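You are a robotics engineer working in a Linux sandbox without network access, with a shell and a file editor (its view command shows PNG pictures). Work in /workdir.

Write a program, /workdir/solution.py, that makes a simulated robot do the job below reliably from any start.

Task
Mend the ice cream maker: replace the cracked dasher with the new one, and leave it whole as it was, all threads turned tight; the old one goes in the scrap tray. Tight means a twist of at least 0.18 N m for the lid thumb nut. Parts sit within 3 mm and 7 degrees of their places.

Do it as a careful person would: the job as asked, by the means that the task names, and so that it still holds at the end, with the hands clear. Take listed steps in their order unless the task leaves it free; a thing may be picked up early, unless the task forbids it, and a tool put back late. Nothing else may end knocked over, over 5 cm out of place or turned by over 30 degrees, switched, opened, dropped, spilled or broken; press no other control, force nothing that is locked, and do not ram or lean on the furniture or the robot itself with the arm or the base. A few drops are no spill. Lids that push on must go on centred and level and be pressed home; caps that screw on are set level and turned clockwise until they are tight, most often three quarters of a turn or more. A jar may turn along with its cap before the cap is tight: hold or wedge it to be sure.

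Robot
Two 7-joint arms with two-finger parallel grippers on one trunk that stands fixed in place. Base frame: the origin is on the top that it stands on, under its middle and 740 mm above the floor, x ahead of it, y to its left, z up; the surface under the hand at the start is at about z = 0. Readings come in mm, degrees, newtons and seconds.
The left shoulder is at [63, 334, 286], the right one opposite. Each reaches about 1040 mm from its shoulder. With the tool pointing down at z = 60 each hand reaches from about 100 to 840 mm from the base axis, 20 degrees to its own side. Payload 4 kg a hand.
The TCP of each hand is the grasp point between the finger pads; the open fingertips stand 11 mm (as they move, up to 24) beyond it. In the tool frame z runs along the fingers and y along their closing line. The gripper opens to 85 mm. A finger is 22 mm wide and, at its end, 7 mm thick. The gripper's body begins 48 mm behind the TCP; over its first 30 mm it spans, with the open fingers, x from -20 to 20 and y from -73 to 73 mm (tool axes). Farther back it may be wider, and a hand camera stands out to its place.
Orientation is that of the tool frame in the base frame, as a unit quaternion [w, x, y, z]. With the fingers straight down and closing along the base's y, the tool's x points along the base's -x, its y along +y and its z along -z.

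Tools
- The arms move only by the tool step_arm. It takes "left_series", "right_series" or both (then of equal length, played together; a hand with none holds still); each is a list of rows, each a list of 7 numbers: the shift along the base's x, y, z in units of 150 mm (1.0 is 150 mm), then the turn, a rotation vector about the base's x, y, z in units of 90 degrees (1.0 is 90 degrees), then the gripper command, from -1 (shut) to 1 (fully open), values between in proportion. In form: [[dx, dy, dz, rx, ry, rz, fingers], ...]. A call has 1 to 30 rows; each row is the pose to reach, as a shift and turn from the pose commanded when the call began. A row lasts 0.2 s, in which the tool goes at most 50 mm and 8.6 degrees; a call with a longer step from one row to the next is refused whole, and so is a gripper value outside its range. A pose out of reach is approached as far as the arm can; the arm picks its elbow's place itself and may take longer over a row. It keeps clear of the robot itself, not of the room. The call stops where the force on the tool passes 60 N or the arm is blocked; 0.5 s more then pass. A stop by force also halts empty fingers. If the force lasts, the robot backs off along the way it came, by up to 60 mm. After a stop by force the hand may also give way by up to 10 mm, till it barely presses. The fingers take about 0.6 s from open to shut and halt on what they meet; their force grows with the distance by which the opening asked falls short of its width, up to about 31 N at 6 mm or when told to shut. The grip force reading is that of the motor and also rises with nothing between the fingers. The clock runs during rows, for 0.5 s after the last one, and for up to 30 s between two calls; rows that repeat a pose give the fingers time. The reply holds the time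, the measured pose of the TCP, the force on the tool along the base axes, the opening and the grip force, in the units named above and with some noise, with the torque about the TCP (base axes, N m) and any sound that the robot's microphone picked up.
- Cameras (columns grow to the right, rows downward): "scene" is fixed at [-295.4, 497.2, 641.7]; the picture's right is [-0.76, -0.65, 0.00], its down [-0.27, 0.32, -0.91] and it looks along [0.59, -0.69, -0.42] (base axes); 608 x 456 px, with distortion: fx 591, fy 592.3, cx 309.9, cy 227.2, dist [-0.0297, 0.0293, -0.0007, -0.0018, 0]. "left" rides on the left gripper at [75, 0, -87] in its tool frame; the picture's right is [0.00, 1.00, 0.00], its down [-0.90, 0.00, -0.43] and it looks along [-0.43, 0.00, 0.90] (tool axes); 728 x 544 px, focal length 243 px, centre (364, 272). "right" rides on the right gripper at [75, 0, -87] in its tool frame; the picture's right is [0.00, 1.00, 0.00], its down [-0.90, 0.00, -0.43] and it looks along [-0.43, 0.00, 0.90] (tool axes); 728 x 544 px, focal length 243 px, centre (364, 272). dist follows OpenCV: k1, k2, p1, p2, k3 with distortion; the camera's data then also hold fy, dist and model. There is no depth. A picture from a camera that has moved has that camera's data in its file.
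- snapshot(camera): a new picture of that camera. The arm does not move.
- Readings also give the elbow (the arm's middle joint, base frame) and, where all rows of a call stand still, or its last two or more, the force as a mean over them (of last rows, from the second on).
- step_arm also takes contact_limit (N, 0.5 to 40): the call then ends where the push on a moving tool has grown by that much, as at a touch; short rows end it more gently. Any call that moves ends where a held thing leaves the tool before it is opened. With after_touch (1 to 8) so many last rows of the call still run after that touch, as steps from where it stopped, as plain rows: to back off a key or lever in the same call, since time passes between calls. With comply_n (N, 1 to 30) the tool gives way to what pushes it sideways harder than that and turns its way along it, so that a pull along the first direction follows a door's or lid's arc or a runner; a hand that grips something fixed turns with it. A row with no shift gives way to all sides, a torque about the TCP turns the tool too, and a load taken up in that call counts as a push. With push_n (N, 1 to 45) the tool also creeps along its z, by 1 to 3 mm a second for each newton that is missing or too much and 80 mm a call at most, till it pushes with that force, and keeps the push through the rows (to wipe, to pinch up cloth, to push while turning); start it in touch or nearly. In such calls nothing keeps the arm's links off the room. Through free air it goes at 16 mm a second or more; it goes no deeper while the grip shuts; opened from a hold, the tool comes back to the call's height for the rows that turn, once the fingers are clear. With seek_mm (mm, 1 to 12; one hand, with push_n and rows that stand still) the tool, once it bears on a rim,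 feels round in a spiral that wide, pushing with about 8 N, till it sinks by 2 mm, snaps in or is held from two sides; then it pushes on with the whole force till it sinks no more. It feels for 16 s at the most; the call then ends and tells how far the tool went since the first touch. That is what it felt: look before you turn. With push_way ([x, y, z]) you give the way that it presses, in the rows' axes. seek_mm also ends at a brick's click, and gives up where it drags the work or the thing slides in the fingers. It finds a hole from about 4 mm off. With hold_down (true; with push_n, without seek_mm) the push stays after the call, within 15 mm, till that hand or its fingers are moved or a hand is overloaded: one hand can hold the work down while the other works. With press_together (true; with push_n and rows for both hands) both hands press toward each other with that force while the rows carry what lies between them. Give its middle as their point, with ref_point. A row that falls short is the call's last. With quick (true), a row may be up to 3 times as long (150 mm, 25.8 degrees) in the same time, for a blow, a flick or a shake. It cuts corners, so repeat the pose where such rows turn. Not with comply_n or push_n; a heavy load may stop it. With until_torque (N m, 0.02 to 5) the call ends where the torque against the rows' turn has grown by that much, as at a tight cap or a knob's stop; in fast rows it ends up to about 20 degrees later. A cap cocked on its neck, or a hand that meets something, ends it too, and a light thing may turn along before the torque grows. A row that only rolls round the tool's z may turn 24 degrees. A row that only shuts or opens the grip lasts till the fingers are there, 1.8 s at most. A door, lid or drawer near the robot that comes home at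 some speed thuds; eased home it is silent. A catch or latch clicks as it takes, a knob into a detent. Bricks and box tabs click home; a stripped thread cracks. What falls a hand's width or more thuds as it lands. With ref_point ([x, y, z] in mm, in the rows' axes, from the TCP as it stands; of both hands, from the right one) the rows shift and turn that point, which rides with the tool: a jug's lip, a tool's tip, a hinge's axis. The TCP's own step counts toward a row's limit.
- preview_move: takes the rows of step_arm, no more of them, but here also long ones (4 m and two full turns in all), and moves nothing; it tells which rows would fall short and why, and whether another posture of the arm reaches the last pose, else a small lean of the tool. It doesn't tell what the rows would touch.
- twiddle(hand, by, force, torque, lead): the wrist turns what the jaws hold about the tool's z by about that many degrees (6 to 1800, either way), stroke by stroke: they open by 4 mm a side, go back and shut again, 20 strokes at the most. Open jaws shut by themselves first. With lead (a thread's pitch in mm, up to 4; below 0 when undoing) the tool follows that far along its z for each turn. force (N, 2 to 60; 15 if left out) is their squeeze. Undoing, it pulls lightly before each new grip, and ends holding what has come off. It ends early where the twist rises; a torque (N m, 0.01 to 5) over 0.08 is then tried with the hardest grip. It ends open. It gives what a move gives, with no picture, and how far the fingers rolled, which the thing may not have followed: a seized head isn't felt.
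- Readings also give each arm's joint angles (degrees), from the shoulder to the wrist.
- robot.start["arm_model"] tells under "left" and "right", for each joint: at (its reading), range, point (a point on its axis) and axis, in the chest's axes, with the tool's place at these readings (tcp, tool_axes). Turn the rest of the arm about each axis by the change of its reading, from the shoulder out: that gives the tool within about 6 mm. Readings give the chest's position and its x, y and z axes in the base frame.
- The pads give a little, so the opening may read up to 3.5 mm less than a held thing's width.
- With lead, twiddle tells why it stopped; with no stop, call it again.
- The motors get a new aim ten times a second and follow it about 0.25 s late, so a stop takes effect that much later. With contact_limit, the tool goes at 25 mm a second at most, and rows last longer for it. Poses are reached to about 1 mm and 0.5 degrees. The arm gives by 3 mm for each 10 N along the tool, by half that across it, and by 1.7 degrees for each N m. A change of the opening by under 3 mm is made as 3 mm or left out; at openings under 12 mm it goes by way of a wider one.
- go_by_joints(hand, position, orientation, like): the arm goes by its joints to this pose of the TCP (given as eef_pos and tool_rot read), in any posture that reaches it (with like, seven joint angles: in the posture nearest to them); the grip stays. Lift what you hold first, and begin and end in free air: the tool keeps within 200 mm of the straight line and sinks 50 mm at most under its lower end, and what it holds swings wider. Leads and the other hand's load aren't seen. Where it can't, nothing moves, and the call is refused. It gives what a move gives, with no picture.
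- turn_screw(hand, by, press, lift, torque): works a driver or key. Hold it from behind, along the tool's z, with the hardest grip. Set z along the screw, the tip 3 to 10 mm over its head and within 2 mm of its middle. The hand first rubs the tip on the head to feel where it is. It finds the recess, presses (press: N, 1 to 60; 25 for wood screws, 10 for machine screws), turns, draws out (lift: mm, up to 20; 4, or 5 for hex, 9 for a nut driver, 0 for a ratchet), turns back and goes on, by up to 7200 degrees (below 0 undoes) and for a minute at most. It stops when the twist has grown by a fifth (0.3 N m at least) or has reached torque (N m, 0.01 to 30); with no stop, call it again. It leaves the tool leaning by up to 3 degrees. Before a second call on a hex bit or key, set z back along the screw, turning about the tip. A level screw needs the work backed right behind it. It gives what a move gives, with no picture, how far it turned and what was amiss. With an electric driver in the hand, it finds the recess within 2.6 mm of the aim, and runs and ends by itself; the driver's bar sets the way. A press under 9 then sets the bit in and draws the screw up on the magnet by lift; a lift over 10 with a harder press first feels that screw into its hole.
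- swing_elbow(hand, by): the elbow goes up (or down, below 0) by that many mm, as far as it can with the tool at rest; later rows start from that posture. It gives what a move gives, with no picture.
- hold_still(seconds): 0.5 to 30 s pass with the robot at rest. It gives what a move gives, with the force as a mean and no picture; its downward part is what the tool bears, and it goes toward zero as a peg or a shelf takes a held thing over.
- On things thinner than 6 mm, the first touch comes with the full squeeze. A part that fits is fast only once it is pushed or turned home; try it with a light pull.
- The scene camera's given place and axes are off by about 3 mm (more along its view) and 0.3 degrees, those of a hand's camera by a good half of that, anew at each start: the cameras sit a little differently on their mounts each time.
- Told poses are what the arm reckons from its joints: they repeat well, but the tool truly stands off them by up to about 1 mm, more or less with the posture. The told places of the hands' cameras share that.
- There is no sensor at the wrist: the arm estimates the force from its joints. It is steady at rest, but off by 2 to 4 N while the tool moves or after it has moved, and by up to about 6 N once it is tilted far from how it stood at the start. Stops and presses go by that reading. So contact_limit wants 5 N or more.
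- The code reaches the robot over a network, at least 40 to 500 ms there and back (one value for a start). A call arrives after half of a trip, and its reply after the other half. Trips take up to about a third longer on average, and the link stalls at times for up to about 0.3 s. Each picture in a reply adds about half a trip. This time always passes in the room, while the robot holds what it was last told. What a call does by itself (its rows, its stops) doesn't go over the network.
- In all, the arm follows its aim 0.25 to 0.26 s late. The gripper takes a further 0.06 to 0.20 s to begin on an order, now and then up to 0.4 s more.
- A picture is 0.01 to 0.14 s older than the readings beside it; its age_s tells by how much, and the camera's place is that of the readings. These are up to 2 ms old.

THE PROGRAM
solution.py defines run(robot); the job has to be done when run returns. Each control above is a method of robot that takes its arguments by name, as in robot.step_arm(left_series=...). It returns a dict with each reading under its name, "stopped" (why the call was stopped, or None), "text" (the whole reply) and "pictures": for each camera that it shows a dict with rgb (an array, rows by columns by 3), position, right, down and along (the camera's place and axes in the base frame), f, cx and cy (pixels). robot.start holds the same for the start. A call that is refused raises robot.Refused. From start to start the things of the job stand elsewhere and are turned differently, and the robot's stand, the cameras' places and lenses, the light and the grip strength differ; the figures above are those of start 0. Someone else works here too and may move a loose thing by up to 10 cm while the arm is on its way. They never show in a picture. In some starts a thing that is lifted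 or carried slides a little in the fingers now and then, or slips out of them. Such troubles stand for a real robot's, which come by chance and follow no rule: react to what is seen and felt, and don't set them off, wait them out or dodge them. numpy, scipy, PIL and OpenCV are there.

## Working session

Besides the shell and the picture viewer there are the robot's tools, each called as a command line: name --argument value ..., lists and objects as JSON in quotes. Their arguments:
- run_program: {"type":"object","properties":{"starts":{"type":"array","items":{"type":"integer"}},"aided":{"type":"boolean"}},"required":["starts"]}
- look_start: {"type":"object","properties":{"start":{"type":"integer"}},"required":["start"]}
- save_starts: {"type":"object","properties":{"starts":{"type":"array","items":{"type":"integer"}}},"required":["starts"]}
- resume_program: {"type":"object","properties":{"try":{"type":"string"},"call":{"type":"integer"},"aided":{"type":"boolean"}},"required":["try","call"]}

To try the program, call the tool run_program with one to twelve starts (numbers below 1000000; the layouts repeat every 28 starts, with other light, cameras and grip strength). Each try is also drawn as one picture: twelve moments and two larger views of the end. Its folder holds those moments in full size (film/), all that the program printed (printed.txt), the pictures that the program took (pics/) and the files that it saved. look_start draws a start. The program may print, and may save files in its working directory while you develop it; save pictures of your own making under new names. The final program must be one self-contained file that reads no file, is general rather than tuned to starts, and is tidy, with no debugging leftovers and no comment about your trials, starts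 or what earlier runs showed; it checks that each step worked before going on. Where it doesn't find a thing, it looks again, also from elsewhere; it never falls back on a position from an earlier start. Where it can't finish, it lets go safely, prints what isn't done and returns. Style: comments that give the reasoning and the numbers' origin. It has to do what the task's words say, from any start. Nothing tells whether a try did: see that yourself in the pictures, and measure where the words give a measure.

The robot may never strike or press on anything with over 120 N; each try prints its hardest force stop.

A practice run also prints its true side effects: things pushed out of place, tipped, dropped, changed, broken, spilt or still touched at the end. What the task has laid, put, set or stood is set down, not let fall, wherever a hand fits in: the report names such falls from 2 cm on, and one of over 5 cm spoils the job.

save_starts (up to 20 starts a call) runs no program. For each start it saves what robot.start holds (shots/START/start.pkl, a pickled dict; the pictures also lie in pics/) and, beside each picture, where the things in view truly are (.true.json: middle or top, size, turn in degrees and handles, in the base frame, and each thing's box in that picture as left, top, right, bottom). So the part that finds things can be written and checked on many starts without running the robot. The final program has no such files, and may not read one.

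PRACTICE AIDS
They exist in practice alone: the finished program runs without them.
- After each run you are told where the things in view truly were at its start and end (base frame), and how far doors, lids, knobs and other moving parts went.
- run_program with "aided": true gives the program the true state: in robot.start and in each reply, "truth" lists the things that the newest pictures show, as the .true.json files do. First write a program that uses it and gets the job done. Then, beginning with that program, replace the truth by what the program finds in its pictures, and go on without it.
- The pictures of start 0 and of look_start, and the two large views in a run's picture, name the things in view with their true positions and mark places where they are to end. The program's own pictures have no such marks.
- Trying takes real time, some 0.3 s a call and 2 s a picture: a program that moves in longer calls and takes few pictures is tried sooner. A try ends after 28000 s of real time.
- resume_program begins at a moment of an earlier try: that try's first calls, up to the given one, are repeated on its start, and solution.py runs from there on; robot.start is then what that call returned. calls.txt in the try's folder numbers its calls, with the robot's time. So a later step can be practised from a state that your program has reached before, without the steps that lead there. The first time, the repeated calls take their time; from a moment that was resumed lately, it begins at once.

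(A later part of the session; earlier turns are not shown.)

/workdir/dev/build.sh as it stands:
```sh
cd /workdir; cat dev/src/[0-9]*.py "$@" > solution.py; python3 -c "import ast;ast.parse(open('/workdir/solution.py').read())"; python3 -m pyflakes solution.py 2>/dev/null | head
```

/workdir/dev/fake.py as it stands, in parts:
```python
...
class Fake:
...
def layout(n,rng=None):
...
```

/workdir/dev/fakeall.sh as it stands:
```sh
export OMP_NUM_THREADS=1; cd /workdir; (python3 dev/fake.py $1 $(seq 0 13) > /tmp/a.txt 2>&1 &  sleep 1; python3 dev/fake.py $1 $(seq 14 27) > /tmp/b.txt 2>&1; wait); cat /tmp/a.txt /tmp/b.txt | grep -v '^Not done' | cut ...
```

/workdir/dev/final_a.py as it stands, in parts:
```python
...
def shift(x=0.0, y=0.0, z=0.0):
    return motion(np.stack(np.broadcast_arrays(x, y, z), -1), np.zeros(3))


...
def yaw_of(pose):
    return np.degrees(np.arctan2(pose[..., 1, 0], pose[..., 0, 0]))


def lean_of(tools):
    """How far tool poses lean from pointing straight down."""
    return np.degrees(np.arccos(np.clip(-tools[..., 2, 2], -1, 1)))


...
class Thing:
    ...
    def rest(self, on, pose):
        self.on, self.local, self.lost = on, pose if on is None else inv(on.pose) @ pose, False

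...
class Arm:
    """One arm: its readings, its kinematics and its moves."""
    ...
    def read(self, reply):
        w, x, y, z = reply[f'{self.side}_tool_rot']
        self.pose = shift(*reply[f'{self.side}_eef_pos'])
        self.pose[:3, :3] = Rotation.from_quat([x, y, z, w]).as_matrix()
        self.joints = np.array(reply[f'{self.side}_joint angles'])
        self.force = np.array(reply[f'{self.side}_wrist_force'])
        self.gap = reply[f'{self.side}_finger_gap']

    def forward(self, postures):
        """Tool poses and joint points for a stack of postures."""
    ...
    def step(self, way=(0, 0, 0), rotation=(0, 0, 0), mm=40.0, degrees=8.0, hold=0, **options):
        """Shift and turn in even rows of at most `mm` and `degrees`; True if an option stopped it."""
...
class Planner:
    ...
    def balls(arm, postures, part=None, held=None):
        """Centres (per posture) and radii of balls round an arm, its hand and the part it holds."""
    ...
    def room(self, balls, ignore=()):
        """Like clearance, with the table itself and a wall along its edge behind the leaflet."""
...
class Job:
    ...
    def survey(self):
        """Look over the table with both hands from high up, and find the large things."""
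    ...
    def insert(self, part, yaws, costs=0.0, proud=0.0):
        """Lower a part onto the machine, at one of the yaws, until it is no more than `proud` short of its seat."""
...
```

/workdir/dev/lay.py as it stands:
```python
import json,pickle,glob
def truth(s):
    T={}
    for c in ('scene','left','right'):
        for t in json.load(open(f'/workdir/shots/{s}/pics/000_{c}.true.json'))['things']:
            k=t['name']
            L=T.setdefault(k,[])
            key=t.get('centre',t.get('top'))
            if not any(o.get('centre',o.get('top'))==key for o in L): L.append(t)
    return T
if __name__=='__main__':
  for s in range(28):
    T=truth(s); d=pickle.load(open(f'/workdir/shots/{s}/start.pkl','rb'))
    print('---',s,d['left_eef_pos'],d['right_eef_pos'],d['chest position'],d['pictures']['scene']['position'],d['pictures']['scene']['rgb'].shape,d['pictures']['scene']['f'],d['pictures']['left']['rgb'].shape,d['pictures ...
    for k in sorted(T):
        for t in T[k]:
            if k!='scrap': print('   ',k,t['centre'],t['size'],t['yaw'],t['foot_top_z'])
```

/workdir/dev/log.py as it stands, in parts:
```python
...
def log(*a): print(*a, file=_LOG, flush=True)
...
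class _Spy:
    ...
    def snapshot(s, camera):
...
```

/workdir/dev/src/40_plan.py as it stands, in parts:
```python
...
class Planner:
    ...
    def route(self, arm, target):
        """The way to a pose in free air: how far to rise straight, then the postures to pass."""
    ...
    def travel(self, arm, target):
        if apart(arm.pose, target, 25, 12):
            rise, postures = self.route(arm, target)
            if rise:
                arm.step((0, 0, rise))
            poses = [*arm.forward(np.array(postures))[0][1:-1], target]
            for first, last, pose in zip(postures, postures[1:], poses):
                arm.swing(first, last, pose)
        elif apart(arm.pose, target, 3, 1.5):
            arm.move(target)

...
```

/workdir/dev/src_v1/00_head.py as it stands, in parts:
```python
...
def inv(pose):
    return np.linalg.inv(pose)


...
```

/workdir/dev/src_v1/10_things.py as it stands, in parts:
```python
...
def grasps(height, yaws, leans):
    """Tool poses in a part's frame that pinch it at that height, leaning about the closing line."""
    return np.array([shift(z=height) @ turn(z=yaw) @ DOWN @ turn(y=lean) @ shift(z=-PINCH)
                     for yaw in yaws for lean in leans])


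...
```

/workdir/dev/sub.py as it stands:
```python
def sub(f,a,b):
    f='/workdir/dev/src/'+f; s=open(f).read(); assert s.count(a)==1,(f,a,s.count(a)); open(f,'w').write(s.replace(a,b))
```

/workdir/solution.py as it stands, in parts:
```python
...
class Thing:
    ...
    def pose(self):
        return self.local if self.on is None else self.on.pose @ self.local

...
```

```bash
cd /workdir && cat > /tmp/p.py <<'EOF'
import sys; sys.argv=['x']; sys.path.insert(0,'/workdir/dev')
exec(open('/workdir/dev/fake.py').read().split("if __name__")[0])
r=Fake(16); r.lay=layout(16); j=r.job=Job(r); j.survey(); w=j.world
arm=j.arms[1]; nut=w.nuts[0]; w.crank.rest(None,shift(500,400))
nut.on=arm; nut.local=inv(nut.grasps[0].tools[0]); arm.load=nut
for a in ([-54.5,32,-114.9,124,30.2,73,114.8],[-59,28,-114,124,27,70,121]):
  b=[57.1,35.9,0,100.7,0.2,43.3,2.8]
  Q=np.linspace(a,b,21); T=arm.forward(Q)[0]; B=j.planner.balls(arm,Q,*arm.burden)
  for t,rm,l in zip(T,j.planner.room(B),np.linspace(T[0,:3,3],T[-1,:3,3],21)): print(t[:3,3],'lean %.0f yaw %.0f room %.0f'%(lean_of(t),yaw_of(t),rm),l)
EOF
python3 /tmp/p.py
```

```text
[ 254.3 -223.7  248.4] lean 0 yaw -171 room 61 [ 254.3 -223.7  248.4]
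[ 252.6 -207.8  241.2] lean 3 yaw -177 room 57 [ 257.1 -209.6  240.4]
[ 251.1 -192.1  233.9] lean 6 yaw 177 room 45 [ 259.9 -195.4  232.4]
[ 249.7 -176.6  226.2] lean 9 yaw 170 room 32 [ 262.8 -181.3  224.4]
[ 248.5 -161.3  218.2] lean 11 yaw 164 room 18 [ 265.6 -167.1  216.4]
[ 247.6 -146.3  209.6] lean 13 yaw 157 room 8 [ 268.4 -153.   208.5]
[ 247.1 -131.6  200.5] lean 15 yaw 150 room 1 [ 271.3 -138.8  200.5]
[ 246.9 -117.3  190.9] lean 16 yaw 143 room -2 [ 274.1 -124.7  192.5]
[ 247.3 -103.3  180.8] lean 17 yaw 136 room 1 [ 276.9 -110.5  184.5]
[248.2 -89.7 170.3] lean 17 yaw 129 room 5 [279.8 -96.4 176.6]
[249.8 -76.4 159.5] lean 18 yaw 123 room -1 [282.6 -82.2 168.6]
[252.1 -63.5 148.5] lean 17 yaw 116 room -8 [285.4 -68.1 160.6]
[255.2 -50.8 137.7] lean 17 yaw 110 room -17 [288.3 -53.9 152.6]
[259.2 -38.2 127.2] lean 16 yaw 103 room -17 [291.1 -39.8 144.6]
[264.1 -25.7 117.3] lean 15 yaw 97 room -11 [293.9 -25.6 136.7]
[270.  -13.  108.3] lean 13 yaw 91 room 4 [296.8 -11.5 128.7]
[276.8  -0.  100.5] lean 11 yaw 85 room 20 [299.6   2.6 120.7]
[284.5  13.5  94.3] lean 9 yaw 78 room 38 [302.4  16.8 112.7]
[292.8  27.7  90.1] lean 6 yaw 72 room 56 [305.3  30.9 104.8]
[301.7  42.9  88.1] lean 3 yaw 66 room 55 [308.1  45.1  96.8]
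[310.9  59.2  88.8] lean 0 yaw 60 room 56 [310.9  59.2  88.8]
[ 255.3 -223.5  247.9] lean 0 yaw -172 room 62 [ 255.3 -223.5  247.9]
[ 255.7 -207.7  242.2] lean 3 yaw -178 room 59 [ 258.1 -209.3  239.9]
[ 256.1 -192.1  236.1] lean 6 yaw 176 room 48 [ 260.9 -195.2  232. ]
[ 256.5 -176.6  229.5] lean 8 yaw 170 room 36 [ 263.6 -181.   224. ]
[ 257.  -161.4  222.4] lean 10 yaw 163 room 25 [ 266.4 -166.9  216.1]
[ 257.5 -146.3  214.6] lean 12 yaw 157 room 15 [ 269.2 -152.8  208.1]
[ 258.2 -131.5  206.2] lean 14 yaw 150 room 6 [ 272.  -138.6  200.2]
[ 259.  -117.   197.1] lean 15 yaw 143 room 3 [ 274.8 -124.5  192.2]
[ 260.1 -102.8  187.4] lean 16 yaw 136 room -0 [ 277.5 -110.4  184.2]
[261.4 -89.  177.2] lean 16 yaw 129 room 8 [280.3 -96.2 176.3]
[263.1 -75.5 166.5] lean 16 yaw 122 room 8 [283.1 -82.1 168.3]
[265.2 -62.3 155.6] lean 16 yaw 116 room 1 [285.9 -68.  160.4]
[267.8 -49.4 144.7] lean 16 yaw 109 room -12 [288.7 -53.8 152.4]
[271.  -36.8 133.9] lean 15 yaw 103 room -16 [291.4 -39.7 144.5]
[274.9 -24.2 123.6] lean 14 yaw 96 room -8 [294.2 -25.6 136.5]
[279.4 -11.6 114. ] lean 12 yaw 90 room 7 [297.  -11.4 128.6]
[284.6   1.3 105.4] lean 10 yaw 84 room 23 [299.8   2.7 120.6]
[290.5  14.5  98.3] lean 8 yaw 78 room 40 [302.6  16.8 112.7]
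[297.   28.5  92.9] lean 6 yaw 72 room 59 [305.4  31.  104.7]
[303.9  43.3  89.7] lean 3 yaw 66 room 57 [308.1  45.1  96.8]
[310.9  59.2  88.8] lean 0 yaw 60 room 56 [310.9  59.2  88.8]
```

```bash
cd /workdir/dev && python3 - <<'EOF'
from sub import sub
sub('40_plan.py', """            if rise:
                arm.step((0, 0, rise))
            poses""", """            while rise:  # in a straight move the arm picks its elbow's place itself, so the rest is planned anew
                arm.step((0, 0, rise))
                rise, postures = self.route(arm, target)
            poses""")
EOF
cat >> log.py <<'EOF'
_swing = Arm.swing
def swing(self, first, last, pose):
    P = _S['job'].planner; q = self.joints.copy()
    A, B = (P.balls(self, np.linspace(s, last, 30), *self.burden) for s in (first, q))
    d = norm(A[0] - B[0], axis=-1)[:, :13].max()
    log('      SWING dev %.0f room plan %.0f real %.0f' % (d, P.room(A).min(), P.room(B).min()), 'from', first.round().astype(int), 'to', last.round().astype(int))
    _swing(self, first, last, pose)
Arm.swing = swing
EOF
cd .. && bash dev/fakeall.sh && bash dev/build.sh dev/log.py
```

```text
0 sim 506 cpu 8 R0 R0 R0 R0 R40 R10 R0 R0 R0 R0 320 [] 260/106 188/146 377/147 401/92 402/121 350/70 553/121 145/27 393/95 181/106 inset 130
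1 sim 519 cpu 9 L0 L0 L0 R0 L40 R0 R0 L0 L0 L0 320 [] 268/56 323/104 220/104 393/42 637/129 205/38 456/48 229/44 140/50 189/42 inset 175
2 sim 519 cpu 8 R0 L0 R0 L0 R50 R10 L0 L0 R0 R0 320 [] 277/46 317/132 231/132 745/92 457/173 330/76 493/55 280/68 267/35 193/38 inset 160
3 sim 518 cpu 9 R0 R0 L0 R0 R50 R10 R0 R0 L0 R0 320 [] 273/61 257/171 282/169 571/80 1083/205 411/68 555/78 255/32 197/21 195/46 inset 71
4 sim 516 cpu 8 L0 L0 L0 R0 R50 R0 R0 L10 L0 L0 320 [] 284/43 470/163 229/185 442/78 719/145 156/28 631/111 383/49 126/26 206/32 inset 165
5 sim 505 cpu 8 R0 R0 R0 R0 R50 R0 R0 R0 R0 R0 320 [] 319/41 328/132 293/133 712/101 405/150 317/55 517/71 340/60 292/48 239/33 inset 187
6 sim 543 cpu 6 R0 L0 R0 R0 R50 R10 R0 L0 R0 R0 210 [] 269/52 433/172 275/135 512/85 437/146 213/53 475/95 424/68 272/36 186/35 inset 157
7 sim 505 cpu 6 L0 L0 L0 L0 R40 L0 L0 L0 L0 L0 320 [] 277/40 397/175 238/121 517/64 443/127 201/30 565/70 440/61 215/22 199/28 inset 79
8 sim 520 cpu 7 R0 R0 L0 R0 L40 R0 R0 R0 L0 R0 320 [] 299/72 266/85 360/142 613/71 716/187 411/92 493/48 265/68 204/24 221/57 inset 142
9 sim 520 cpu 7 R0 R0 L0 L0 L40 R10 L0 R0 L0 R0 320 [] 304/38 212/191 371/112 581/61 506/99 400/67 660/77 133/24 366/66 196/25 inset 56
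10 sim 498 cpu 6 R0 R0 R0 R10 L40 R0 R10 R0 R0 R0 320 [] 296/32 236/137 356/128 367/58 396/85 405/77 234/37 238/32 329/32 192/26 inset 28
11 sim 506 cpu 6 R0 R0 R0 R0 R40 R10 R0 R0 R0 R0 320 [] 261/77 195/131 399/156 381/51 1176/206 301/51 440/62 230/31 399/66 206/78 inset 45
12 sim 539 cpu 7 R0 L0 R0 R0 L60 R0 R0 L10 R0 R0 210 [] 274/38 478/150 299/163 528/74 419/131 346/151 524/82 383/122 299/44 315/46 inset 28
13 sim 515 cpu 6 R0 L0 R0 R0 R50 R10 R0 L0 R0 R0 320 [] 268/39 325/144 363/151 463/71 478/122 231/62 487/91 292/27 331/52 214/38 inset 151
14 sim 509 cpu 9 R0 R0 R0 R0 R40 R0 R0 R0 R0 R0 320 [] 270/39 296/195 367/140 610/112 436/125 356/83 399/106 201/31 347/43 186/25 inset 160
15 sim 543 cpu 8 R0 L0 L0 R0 R60 R0 R0 L0 L0 R0 180 [] 297/43 361/109 191/133 371/52 576/59 370/63 473/74 395/87 133/38 185/22 inset 183
16 sim 510 cpu 8 R0 R0 R0 R0 L40 R10 R0 R0 R0 R0 320 [] 302/93 346/159 363/183 431/52 661/198 205/44 510/67 382/52 275/48 219/79 inset 145
17 sim 504 cpu 8 R0 R0 R0 R0 R60 R0 R0 R0 R0 R0 320 [] 277/65 427/157 268/157 425/74 603/122 339/78 360/93 391/48 250/34 194/50 inset 192
18 sim 538 cpu 8 R0 L0 R0 R0 R50 R0 R0 L0 R0 R0 220 [] 288/42 292/188 193/165 809/119 456/149 310/121 693/81 244/62 228/33 205/26 inset 153
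19 sim 505 cpu 6 R0 R0 R0 R0 R40 R0 R0 R0 R0 R0 320 [] 254/132 191/107 210/161 456/54 564/186 394/67 521/65 228/36 152/17 212/125 inset 161
20 sim 505 cpu 6 L0 L0 L0 L0 L50 L0 L0 L0 L0 L0 320 [] 298/28 211/151 350/156 438/79 449/77 302/56 274/75 132/15 264/54 197/17 inset 229
21 sim 507 cpu 6 L0 L0 L0 L0 L50 L0 L0 L0 L0 L0 320 [] 270/35 417/144 390/161 392/51 409/118 299/124 385/44 165/19 287/57 192/24 inset 199
22 sim 577 cpu 9 R0 L0 R0 R0 R40 R10 R0 L0 R0 R0 160 [] 296/39 226/149 301/144 1047/130 662/192 380/105 683/98 178/70 300/40 245/32 inset 87
23 sim 518 cpu 7 R0 L0 L0 L0 R50 R0 L0 L0 L0 R0 320 [] 269/35 279/112 227/101 679/96 431/134 351/69 555/93 161/20 162/52 195/25 inset 140
24 sim 546 cpu 8 R0 L0 L0 L0 R50 R0 L0 L10 L0 R0 170 [] 298/56 352/108 248/106 773/95 445/156 352/90 509/60 238/48 151/44 217/44 inset 168
25 sim 540 cpu 9 R0 R0 L0 L0 R50 R10 L0 R0 L0 R0 320 [] 475/95 576/208 808/236 652/77 373/172 312/72 460/62 383/69 566/87 397/81 inset 91
26 sim 518 cpu 7 R0 R0 R0 R0 R40 R20 R0 R0 R0 R0 320 [] 271/38 302/147 383/153 521/87 759/186 365/91 342/80 298/45 252/33 187/23 inset 77
27 sim 498 cpu 6 R0 R0 R0 R0 R40 R0 R0 R0 R0 R0 320 [] 290/106 258/146 185/109 425/46 446/104 338/66 550/69 173/18 157/21 175/106 inset 5
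```

run_program --starts '[212,101,110,112,115,98]' --aided true

```text
start 212: the program ran to its end; ended at 855 s after 429 calls; force stops 0; side effects: none; picture: runs/059_start212/film.png
truly, at the start (base frame, mm): ice cream tub middle [240.0, -137.0, 68.0], turned -80.0 degrees; new dasher middle [241.0, -328.0, 82.0], turned -107.0 degrees; ice cream lid middle [240.0, -137.0, 134.0], turned -80.0 degrees; ice cream crank middle [244.0, -159.0, 176.0], turned -80.0 degrees; lid thumb nut middle [225.0, -50.0, 132.0], turned -80.0 degrees; lid thumb nut middle [255.0, -223.0, 132.0], turned -80.0 degrees; cracked dasher middle [240.0, -137.0, 94.0], turned -80.0 degrees; scrap top [465.0, 196.0, 4.0], turned -107.0 degrees; ice cream leaflet middle [531.0, -175.0, 133.0], turned -72.0 degrees; dasher holder middle [241.0, -328.0, 11.0], turned -107.0 degrees; scrap tray middle [465.0, 196.0, 15.0], turned -107.0 degrees
truly, at the end (base frame, mm): ice cream tub middle [239.0, -136.0, 68.0], turned -80.0 degrees; new dasher middle [239.0, -136.0, 94.0], turned -81.0 degrees; ice cream lid middle [239.0, -136.0, 134.0], turned -79.0 degrees; ice cream crank middle [243.0, -158.0, 176.0], turned -81.0 degrees; lid thumb nut middle [224.0, -50.0, 131.0], turned -139.0 degrees; lid thumb nut middle [255.0, -223.0, 131.0], turned -92.0 degrees; cracked dasher middle [464.0, 197.0, 9.0], turned 162.0 degrees; scrap top [465.0, 196.0, 4.0], turned -107.0 degrees; dasher holder middle [241.0, -328.0, 11.0], turned -107.0 degrees; ice cream leaflet middle [531.0, -175.0, 133.0], turned -72.0 degrees
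Trying to take off the lid: the lid slipped out of the fingers.
t 854.6

start 101: the program ran to its end; ended at 925 s after 448 calls; force stops 0; side effects: none; picture: runs/059_start101/film.png
truly, at the start (base frame, mm): ice cream tub middle [312.0, -168.0, 68.0], turned -112.0 degrees; new dasher middle [399.0, -411.0, 82.0], turned -88.0 degrees; ice cream lid middle [312.0, -168.0, 134.0], turned -112.0 degrees; ice cream crank middle [304.0, -189.0, 176.0], turned -112.0 degrees; lid thumb nut middle [345.0, -86.0, 132.0], turned -112.0 degrees; lid thumb nut middle [280.0, -249.0, 132.0], turned -112.0 degrees; cracked dasher middle [312.0, -168.0, 94.0], turned -112.0 degrees; scrap top [495.0, 130.0, 4.0], turned -87.0 degrees; ice cream leaflet middle [590.0, -267.0, 133.0], turned -80.0 degrees; dasher holder middle [399.0, -411.0, 11.0], turned -88.0 degrees; scrap tray middle [495.0, 130.0, 15.0], turned -87.0 degrees
truly, at the end (base frame, mm): ice cream tub middle [313.0, -168.0, 68.0], turned -112.0 degrees; new dasher middle [313.0, -168.0, 94.0], turned -112.0 degrees; ice cream lid middle [312.0, -169.0, 134.0], turned -112.0 degrees; ice cream crank middle [305.0, -188.0, 176.0], turned -112.0 degrees; lid thumb nut middle [345.0, -86.0, 131.0], turned -162.0 degrees; lid thumb nut middle [280.0, -249.0, 131.0], turned -142.0 degrees; cracked dasher middle [497.0, 130.0, 9.0], turned 3.0 degrees; scrap top [495.0, 130.0, 4.0], turned -87.0 degrees; ice cream leaflet middle [590.0, -267.0, 133.0], turned -80.0 degrees; dasher holder middle [398.0, -411.0, 11.0], turned -88.0 degrees; scrap tray middle [495.0, 130.0, 15.0], turned -87.0 degrees
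Trying to put on the lid: the lid is not where it was.
t 924.6

start 110: the program ran to its end; ended at 928 s after 445 calls; force stops 0; side effects: none; picture: runs/059_start110/film.png
truly, at the start (base frame, mm): ice cream tub middle [288.0, -82.0, 68.0], turned -149.0 degrees; new dasher middle [189.0, -380.0, 82.0], turned -127.0 degrees; ice cream lid middle [288.0, -82.0, 134.0], turned -149.0 degrees; ice cream crank middle [269.0, -94.0, 176.0], turned -149.0 degrees; lid thumb nut middle [364.0, -37.0, 132.0], turned -149.0 degrees; lid thumb nut middle [213.0, -128.0, 132.0], turned -149.0 degrees; cracked dasher middle [288.0, -82.0, 94.0], turned -149.0 degrees; scrap top [321.0, 256.0, 4.0], turned -90.0 degrees; ice cream leaflet middle [538.0, 6.0, 133.0], turned -91.0 degrees; scrap tray middle [321.0, 256.0, 15.0], turned -90.0 degrees
truly, at the end (base frame, mm): ice cream tub middle [288.0, -84.0, 68.0], turned -150.0 degrees; new dasher middle [288.0, -84.0, 94.0], turned 32.0 degrees; ice cream lid middle [289.0, -83.0, 134.0], turned -150.0 degrees; ice cream crank middle [269.0, -96.0, 176.0], turned -150.0 degrees; lid thumb nut middle [364.0, -40.0, 131.0], turned 166.0 degrees; lid thumb nut middle [211.0, -127.0, 131.0], turned 166.0 degrees; cracked dasher middle [321.0, 255.0, 9.0], turned -180.0 degrees; scrap top [321.0, 256.0, 4.0], turned -90.0 degrees; ice cream leaflet middle [538.0, 6.0, 133.0], turned -91.0 degrees; scrap tray middle [321.0, 256.0, 15.0], turned -90.0 degrees; dasher holder middle [189.0, -380.0, 11.0], turned -127.0 degrees
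Trying to put on the crank: the crank is not where it was.
t 928.3

start 112: the program ran to its end; ended at 768 s after 397 calls; force stops 0; side effects: none; picture: runs/059_start112/film.png
truly, at the start (base frame, mm): ice cream tub middle [248.0, -164.0, 68.0], turned -35.0 degrees; new dasher middle [214.0, -418.0, 82.0], turned -71.0 degrees; ice cream lid middle [248.0, -164.0, 134.0], turned -35.0 degrees; ice cream crank middle [267.0, -177.0, 176.0], turned -35.0 degrees; lid thumb nut middle [176.0, -114.0, 132.0], turned -35.0 degrees; lid thumb nut middle [321.0, -214.0, 132.0], turned -35.0 degrees; cracked dasher middle [248.0, -164.0, 94.0], turned -35.0 degrees; scrap top [379.0, 134.0, 4.0], turned -61.0 degrees; ice cream leaflet middle [588.0, -223.0, 133.0], turned -96.0 degrees; dasher holder middle [214.0, -418.0, 11.0], turned -71.0 degrees; scrap tray middle [379.0, 134.0, 15.0], turned -61.0 degrees
truly, at the end (base frame, mm): ice cream tub middle [248.0, -164.0, 68.0], turned -34.0 degrees; new dasher middle [248.0, -164.0, 94.0], turned -35.0 degrees; ice cream lid middle [249.0, -164.0, 134.0], turned -34.0 degrees; ice cream crank middle [268.0, -177.0, 176.0], turned -35.0 degrees; lid thumb nut middle [176.0, -115.0, 131.0], turned -71.0 degrees; lid thumb nut middle [321.0, -214.0, 131.0], turned -96.0 degrees; cracked dasher middle [380.0, 133.0, 9.0], turned 29.0 degrees; scrap top [379.0, 134.0, 4.0], turned -61.0 degrees; dasher holder middle [213.0, -418.0, 11.0], turned -71.0 degrees; ice cream leaflet middle [588.0, -223.0, 133.0], turned -96.0 degrees; scrap tray middle [379.0, 134.0, 15.0], turned -61.0 degrees
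t 768.4

start 115: the program ran to its end; ended at 940 s after 438 calls; force stops 0; side effects: none; picture: runs/059_start115/film.png
truly, at the start (base frame, mm): ice cream tub middle [330.0, -184.0, 68.0], turned -105.0 degrees; new dasher middle [193.0, -469.0, 82.0], turned -104.0 degrees; ice cream lid middle [330.0, -184.0, 134.0], turned -105.0 degrees; ice cream crank middle [324.0, -206.0, 176.0], turned -105.0 degrees; lid thumb nut middle [353.0, -99.0, 132.0], turned -105.0 degrees; lid thumb nut middle [307.0, -269.0, 132.0], turned -105.0 degrees; cracked dasher middle [330.0, -184.0, 94.0], turned -105.0 degrees; scrap top [319.0, 99.0, 4.0], turned -99.0 degrees; ice cream leaflet middle [623.0, -120.0, 133.0], turned -92.0 degrees; scrap tray middle [319.0, 99.0, 15.0], turned -99.0 degrees; dasher holder middle [193.0, -469.0, 11.0], turned -104.0 degrees
truly, at the end (base frame, mm): ice cream tub middle [331.0, -184.0, 68.0], turned -106.0 degrees; new dasher middle [331.0, -184.0, 94.0], turned -104.0 degrees; ice cream lid middle [331.0, -184.0, 134.0], turned -106.0 degrees; ice cream crank middle [325.0, -206.0, 176.0], turned -105.0 degrees; lid thumb nut middle [355.0, -100.0, 131.0], turned 168.0 degrees; lid thumb nut middle [307.0, -269.0, 131.0], turned -167.0 degrees; cracked dasher middle [319.0, 98.0, 9.0], turned -9.0 degrees; scrap top [319.0, 99.0, 4.0], turned -99.0 degrees; ice cream leaflet middle [623.0, -120.0, 133.0], turned -92.0 degrees; scrap tray middle [319.0, 99.0, 15.0], turned -99.0 degrees; dasher holder middle [192.0, -469.0, 11.0], turned -104.0 degrees
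Trying to put on the lid: the fingers met something on their way to the lid.
t 940.1

start 98: the program ran to its end; ended at 729 s after 390 calls; force stops 0; side effects: none; picture: runs/059_start98/film.png
truly, at the start (base frame, mm): ice cream tub middle [365.0, -149.0, 68.0], turned -164.0 degrees; new dasher middle [336.0, -422.0, 82.0], turned -110.0 degrees; ice cream lid middle [365.0, -149.0, 134.0], turned -164.0 degrees; ice cream crank middle [343.0, -155.0, 176.0], turned -164.0 degrees; lid thumb nut middle [450.0, -125.0, 132.0], turned -164.0 degrees; lid thumb nut middle [281.0, -173.0, 132.0], turned -164.0 degrees; cracked dasher middle [365.0, -149.0, 94.0], turned -164.0 degrees; scrap top [410.0, 152.0, 4.0], turned -127.0 degrees; scrap tray middle [410.0, 152.0, 15.0], turned -127.0 degrees; dasher holder middle [336.0, -422.0, 11.0], turned -110.0 degrees; ice cream leaflet middle [617.0, -198.0, 133.0], turned -91.0 degrees
truly, at the end (base frame, mm): ice cream tub middle [365.0, -149.0, 68.0], turned -165.0 degrees; new dasher middle [366.0, -148.0, 94.0], turned 16.0 degrees; ice cream lid middle [366.0, -148.0, 134.0], turned -165.0 degrees; ice cream crank middle [345.0, -154.0, 176.0], turned -164.0 degrees; lid thumb nut middle [450.0, -125.0, 131.0], turned 142.0 degrees; lid thumb nut middle [280.0, -172.0, 131.0], turned 131.0 degrees; cracked dasher middle [409.0, 151.0, 9.0], turned 144.0 degrees; scrap top [410.0, 152.0, 4.0], turned -127.0 degrees; ice cream leaflet middle [617.0, -198.0, 133.0], turned -91.0 degrees; dasher holder middle [335.0, -421.0, 11.0], turned -110.0 degrees; scrap tray middle [410.0, 152.0, 15.0], turned -127.0 degrees
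t 728.8
```

```bash
cd /workdir; cat runs/059*/log.txt | grep SWING | awk '{print $3}' | sort -n | uniq -c | tail -25; grep -A1 SWING runs/059*/log.txt | awk '/SWING/{p=($4>12 || $9<12)} p' | cut -c1-240 | head -90
```

```text
    229 0
     91 1
     26 2
```

```bash
cd /workdir && grep -B14 -A12 "TROUBLE" runs/059_start115/log.txt | cut -c1-220
```

```text
176 LOOK look019.png right look<inspect<fit
      follow tub True 0.92 moved [ 0.3 -0.  -0. ] [0.  0.  0.1] true-est [-0.  -0.4  0.4] yaw -105/-105.1 tilt 0/0.0
      follow new dasher True 0.91 moved [-0. -0.  0.] [ 0.  -0.3  1. ] true-est [ 0.4 -0.3 -0.8] yaw -104/-104.0 tilt 0/0.3
==== put on the lid call 176
      SWING dev 0 room plan 30 real 30 from [ 22  12   0 113  -6  63 -37] to [-19  39   0  75   0  66  19]
177 441.8 r swing<swing<travel [ 580.5 -509.   175.3] [  -0.1   -0.2 -179.7] f [0.4 3.  0.3] tz -0.12 gap 33.7 q [-19  39   0  75   0  66  19]
      SWING dev 2 room plan 36 real 36 from [-19  39   0  75   0  66  19] to [-19  44   0  81   0  55  19]
178 443.4 r swing<swing<travel [ 580.  -510.1   95.9] [  -0.1   -0.2 -179.7] f [0.1 2.8 0.4] tz -0.11 gap 33.7 q [-19  44   0  81   0  55  20]
179 445.0 r jaws<jaws<approach [ 579.9 -510.3   95.7] [  -0.1   -0.2 -179.7] f [0.  2.7 0.3] tz -0.11 gap 84.8 q [-19  44   0  81   0  55  20]
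180 LOOK look020.png right look<inspect<approach
      follow lid True 0.87 moved [-0.2 -0.2  0. ] [0.  0.  0.1] true-est [ 0.2  0.1 -0.1] yaw -89/-89.5 tilt 0/0.0
181 447.6 r move<approach<pick [ 580.1 -510.2   81.1] [  -0.1   -0.2 -179.7] f [1.  2.1 0.6] tz -0.23 gap 60.1 q [-19  46   0  82   0  53  20]
182 450.1 r feel<approach<pick [ 579.6 -510.8   50.3] [  -0.3   -0.2 -179.5] f [ 0.   1.8 -0.8] tz -0.09 gap 60.1 q [-20  48   0  83   0  49  20] TOUCH
183 451.7 r feel<approach<pick [ 579.7 -510.6   50.3] [  -0.2   -0.2 -179.7] f [-0.1  1.7 -0.9] tz -0.14 gap 60.1 q [-20  48   0  83   0  49  20] TOUCH
!!!! TROUBLE the fingers met something on their way to the lid
184 458.4 r feel<back_off<attempt [ 579.9 -510.   190.6] [  -0.1   -0.1 -179.7] f [-1.7  1.  -0.8] tz -0.12 gap 60.1 q [-19  38   0  74   0  68  20]
      SWING dev 0 room plan 82 real 82 from [-19  38   0  74   0  68  20] to [-8 30  0 62  0 88  8]
185 460.5 r swing<swing<travel [ 579.7 -399.5  330.2] [  0.1   0.2 179.8] f [-0.6 -1.5  0.1] tz -0.1 gap 60.1 q [-8 30 -1 62  0 88  7]
186 462.1 r jaws<jaws<look_at [ 579.8 -399.6  329.8] [ -0.    0.1 179.8] f [-0.7 -1.5  0. ] tz -0.1 gap 84.8 q [-8 30 -1 62  0 88  7]
187 LOOK look021.png right look<look_at<search
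      SWING dev 0 room plan 85 real 85 from [-8 30 -1 62  0 88  7] to [-30  28   0  65   0  87 -15]
188 465.0 r swing<swing<travel [ 501.7 -587.7  330.1] [ -0.3   0.  134.8] f [0.3 2.  0.3] tz -0.05 gap 84.8 q [-30  28   1  65  -1  87 -14]
189 LOOK look022.png right look<look_at<search
      find lid 0.83 [ 596.2 -454.     0. ] true-est [-0.2 -1.   0. ] yaw -88/-87.8 tilt 0/0.0
      SWING dev 0 room plan 68 real 68 from [-30  28   1  65  -1  87 -14] to [-24  36   0  90   0  53 -21]
190 473.6 r swing<swing<travel [ 518.7 -532.   127.7] [ -0.1  -0.  135. ] f [0.9 1.  0.3] tz -0.15 gap 84.8 q [-24  36   1  90  -1  53 -21]
191 LOOK look023.png right look<look_at<search
```

```bash
cd /workdir && sed -n 58,130p runs/053_start212/calls.txt | tr '\n' ';'; cat > dev/x6.py <<'EOF'
def run(robot):
    arm = Arm(robot, 'right')
    print(arm.pose[:3, 3], 'yaw %.1f lean %.1f' % (yaw_of(arm.pose), lean_of(arm.pose)), 'f', arm.force, 'gap', arm.gap, arm.joints, robot.start.get('stopped'), robot.start['left_eef_pos'])
    print([l for l in robot.start['text'].split('\n') if not l.startswith(('left_', 'right_', 'chest', 'clock'))])
    t = robot.snapshot(camera='scene')['truth']; t = t['things'] if isinstance(t, dict) else t
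    print([(x['name'][-4:], x['centre'], x['yaw'], x['tilt']) for x in t if x['name'][-3:] in ('nut', 'tub', 'ank')])
EOF
bash dev/build.sh dev/log.py; cat dev/x6.py >> solution.py
```

```text
58 171.1 s go_by_joints;59 171.2 s snapshot;60 172.4 s step_arm;61 173.8 s step_arm;62 177.0 s step_arm;63 178.9 s step_arm;64 180.2 s step_arm;65 183.9 s step_arm;66 185.5 s step_arm;67 187.0 s step_arm;68 188.6 s step_arm;69 192.2 s go_by_joints;70 192.3 s snapshot;71 193.5 s step_arm;72 194.7 s step_arm;73 196.4 s step_arm;74 197.8 s step_arm;75 199.2 s step_arm;76 205.7 s step_arm;77 211.5 s go_by_joints;78 212.7 s step_arm;79 219.1 s step_arm;80 225.6 s step_arm;81 229.0 s step_arm;82 231.0 s go_by_joints;83 234.4 s go_by_joints;84 234.6 s snapshot;85 235.8 s step_arm;86 237.8 s step_arm;87 240.2 s step_arm;88 241.6 s step_arm;89 243.1 s step_arm;90 243.2 s snapshot;91 246.2 s go_by_joints;92 247.7 s step_arm;93 247.9 s snapshot;94 250.6 s go_by_joints;95 250.8 s snapshot;96 257.5 s go_by_joints;97 257.7 s snapshot;98 260.3 s go_by_joints;99 260.5 s snapshot;100 267.4 s go_by_joints;101 273.5 s step_arm;102 275.4 s step_arm;103 283.2 s go_by_joints;104 283.4 s snapshot;105 288.4 s go_by_joints;106 288.6 s snapshot;107 297.6 s go_by_joints;108 304.1 s step_arm;109 305.3 s step_arm;110 307.6 s go_by_joints;111 307.7 s snapshot;112 312.8 s go_by_joints;113 312.9 s snapshot;114 319.7 s go_by_joints;115 321.4 s step_arm;116 327.9 s step_arm;117 334.3 s step_arm;118 337.4 s step_arm;119 339.1 s go_by_joints;120 339.2 s snapshot;121 341.3 s go_by_joints;122 346.5 s go_by_joints;123 346.6 s snapshot;124 357.8 s go_by_joints;125 358.0 s snapshot;126 360.7 s go_by_joints;127 360.9 s snapshot;128 362.9 s go_by_joints;129 367.1 s go_by_joints;130 367.3 s snapshot;
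```

resume_program --try "053_start212" --call 62 --aided true

```text
start 212: the program ran to its end; ended at 177 s after 1 calls; force stops 0; side effects: ic lid is still touched; ic nut1 is still touched; ic worn is still touched; picture: runs/060_start212/film.png
truly, at the start (base frame, mm): ice cream tub middle [240.0, -137.0, 68.0], turned -80.0 degrees; new dasher middle [241.0, -328.0, 82.0], turned -107.0 degrees; ice cream lid middle [240.0, -137.0, 134.0], turned -80.0 degrees; ice cream crank middle [244.0, -159.0, 176.0], turned -80.0 degrees; lid thumb nut middle [225.0, -50.0, 132.0], turned -80.0 degrees; lid thumb nut middle [255.0, -223.0, 132.0], turned -80.0 degrees; cracked dasher middle [240.0, -137.0, 94.0], turned -80.0 degrees; scrap top [465.0, 196.0, 4.0], turned -107.0 degrees; ice cream leaflet middle [531.0, -175.0, 133.0], turned -72.0 degrees; dasher holder middle [241.0, -328.0, 11.0], turned -107.0 degrees; scrap tray middle [465.0, 196.0, 15.0], turned -107.0 degrees
truly, at the end (base frame, mm): ice cream tub middle [251.0, -19.0, 87.0], turned -85.0 degrees; new dasher middle [241.0, -328.0, 82.0], turned -107.0 degrees; ice cream lid middle [268.0, 41.0, 110.0], turned -85.0 degrees; ice cream crank middle [174.0, 45.0, 23.0], turned -135.0 degrees; lid thumb nut middle [264.0, 71.0, 27.0], turned -81.0 degrees; lid thumb nut middle [313.0, 64.0, 28.0], turned -72.0 degrees; cracked dasher middle [257.0, 5.0, 96.0], turned -97.0 degrees; scrap top [465.0, 196.0, 4.0], turned -107.0 degrees; scrap tray middle [465.0, 196.0, 15.0], turned -107.0 degrees; ice cream leaflet middle [531.0, -175.0, 133.0], turned -72.0 degrees; dasher holder middle [241.0, -328.0, 11.0], turned -107.0 degrees
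[313.3  63.6  44.3] yaw 59.8 lean 0.7 f [1.8 1.3 2.6] gap 27.1 [ 56.3  41.3  -0.7 100.8   0.1  38.4   3. ] stopped in row 13 (right hand): the force on the tool changed by as much as was asked; the commanded pose now lies on the row's line, as far along as the tool got [250.5, 330.2, 400.4]
["right joints allow a turn about the tool's z of: [230.0, -230.0]", "stopped in row 13 (right hand): the force on the tool changed by as much as was asked; the commanded pose now lies on the row's line, as far along as the tool got"]
[(' tub', [251.0, -19.0, 87.0], -85.0, 70), ('rank', [174.0, 45.0, 23.0], -135.0, 0), (' nut', [264.0, 71.0, 27.0], -81.0, 70), (' nut', [313.0, 64.0, 28.0], -72.0, 9)]
```

View /workdir/runs/053_start212/film.png

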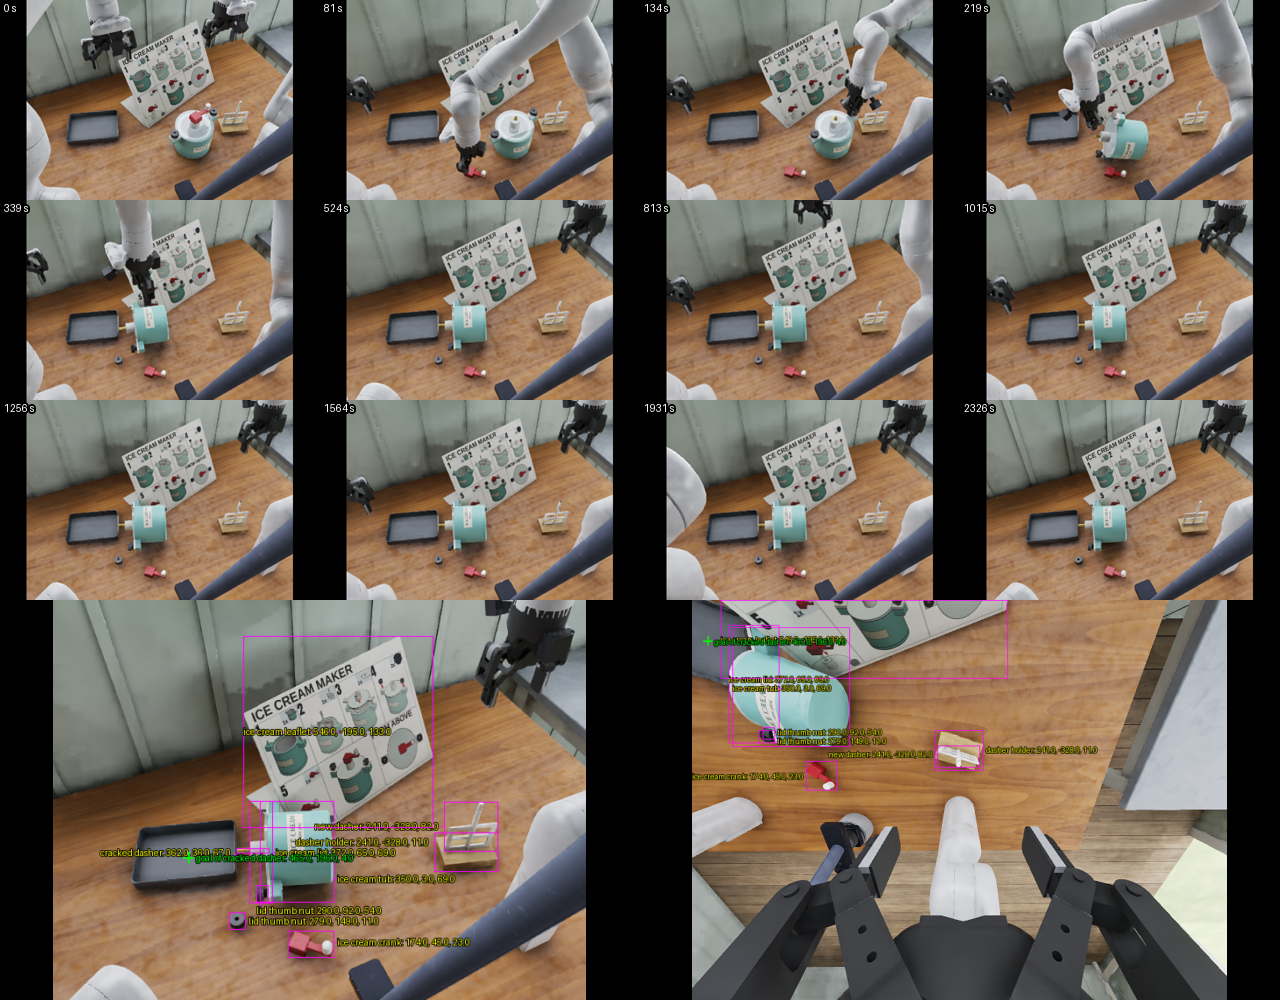

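```bash
cd /workdir && bash dev/build.sh && awk 'length>120' solution.py; cp solution.py dev/final_b.py; md5sum solution.py; diff dev/final_a.py solution.py
```

```text
11d2aa54a536da37c147e4adafab505a  solution.py
1133c1133
<             if rise:
---
>             while rise:  # in a straight move the arm picks its elbow's place itself, so the rest is planned anew
1134a1135
>                 rise, postures = self.route(arm, target)
```

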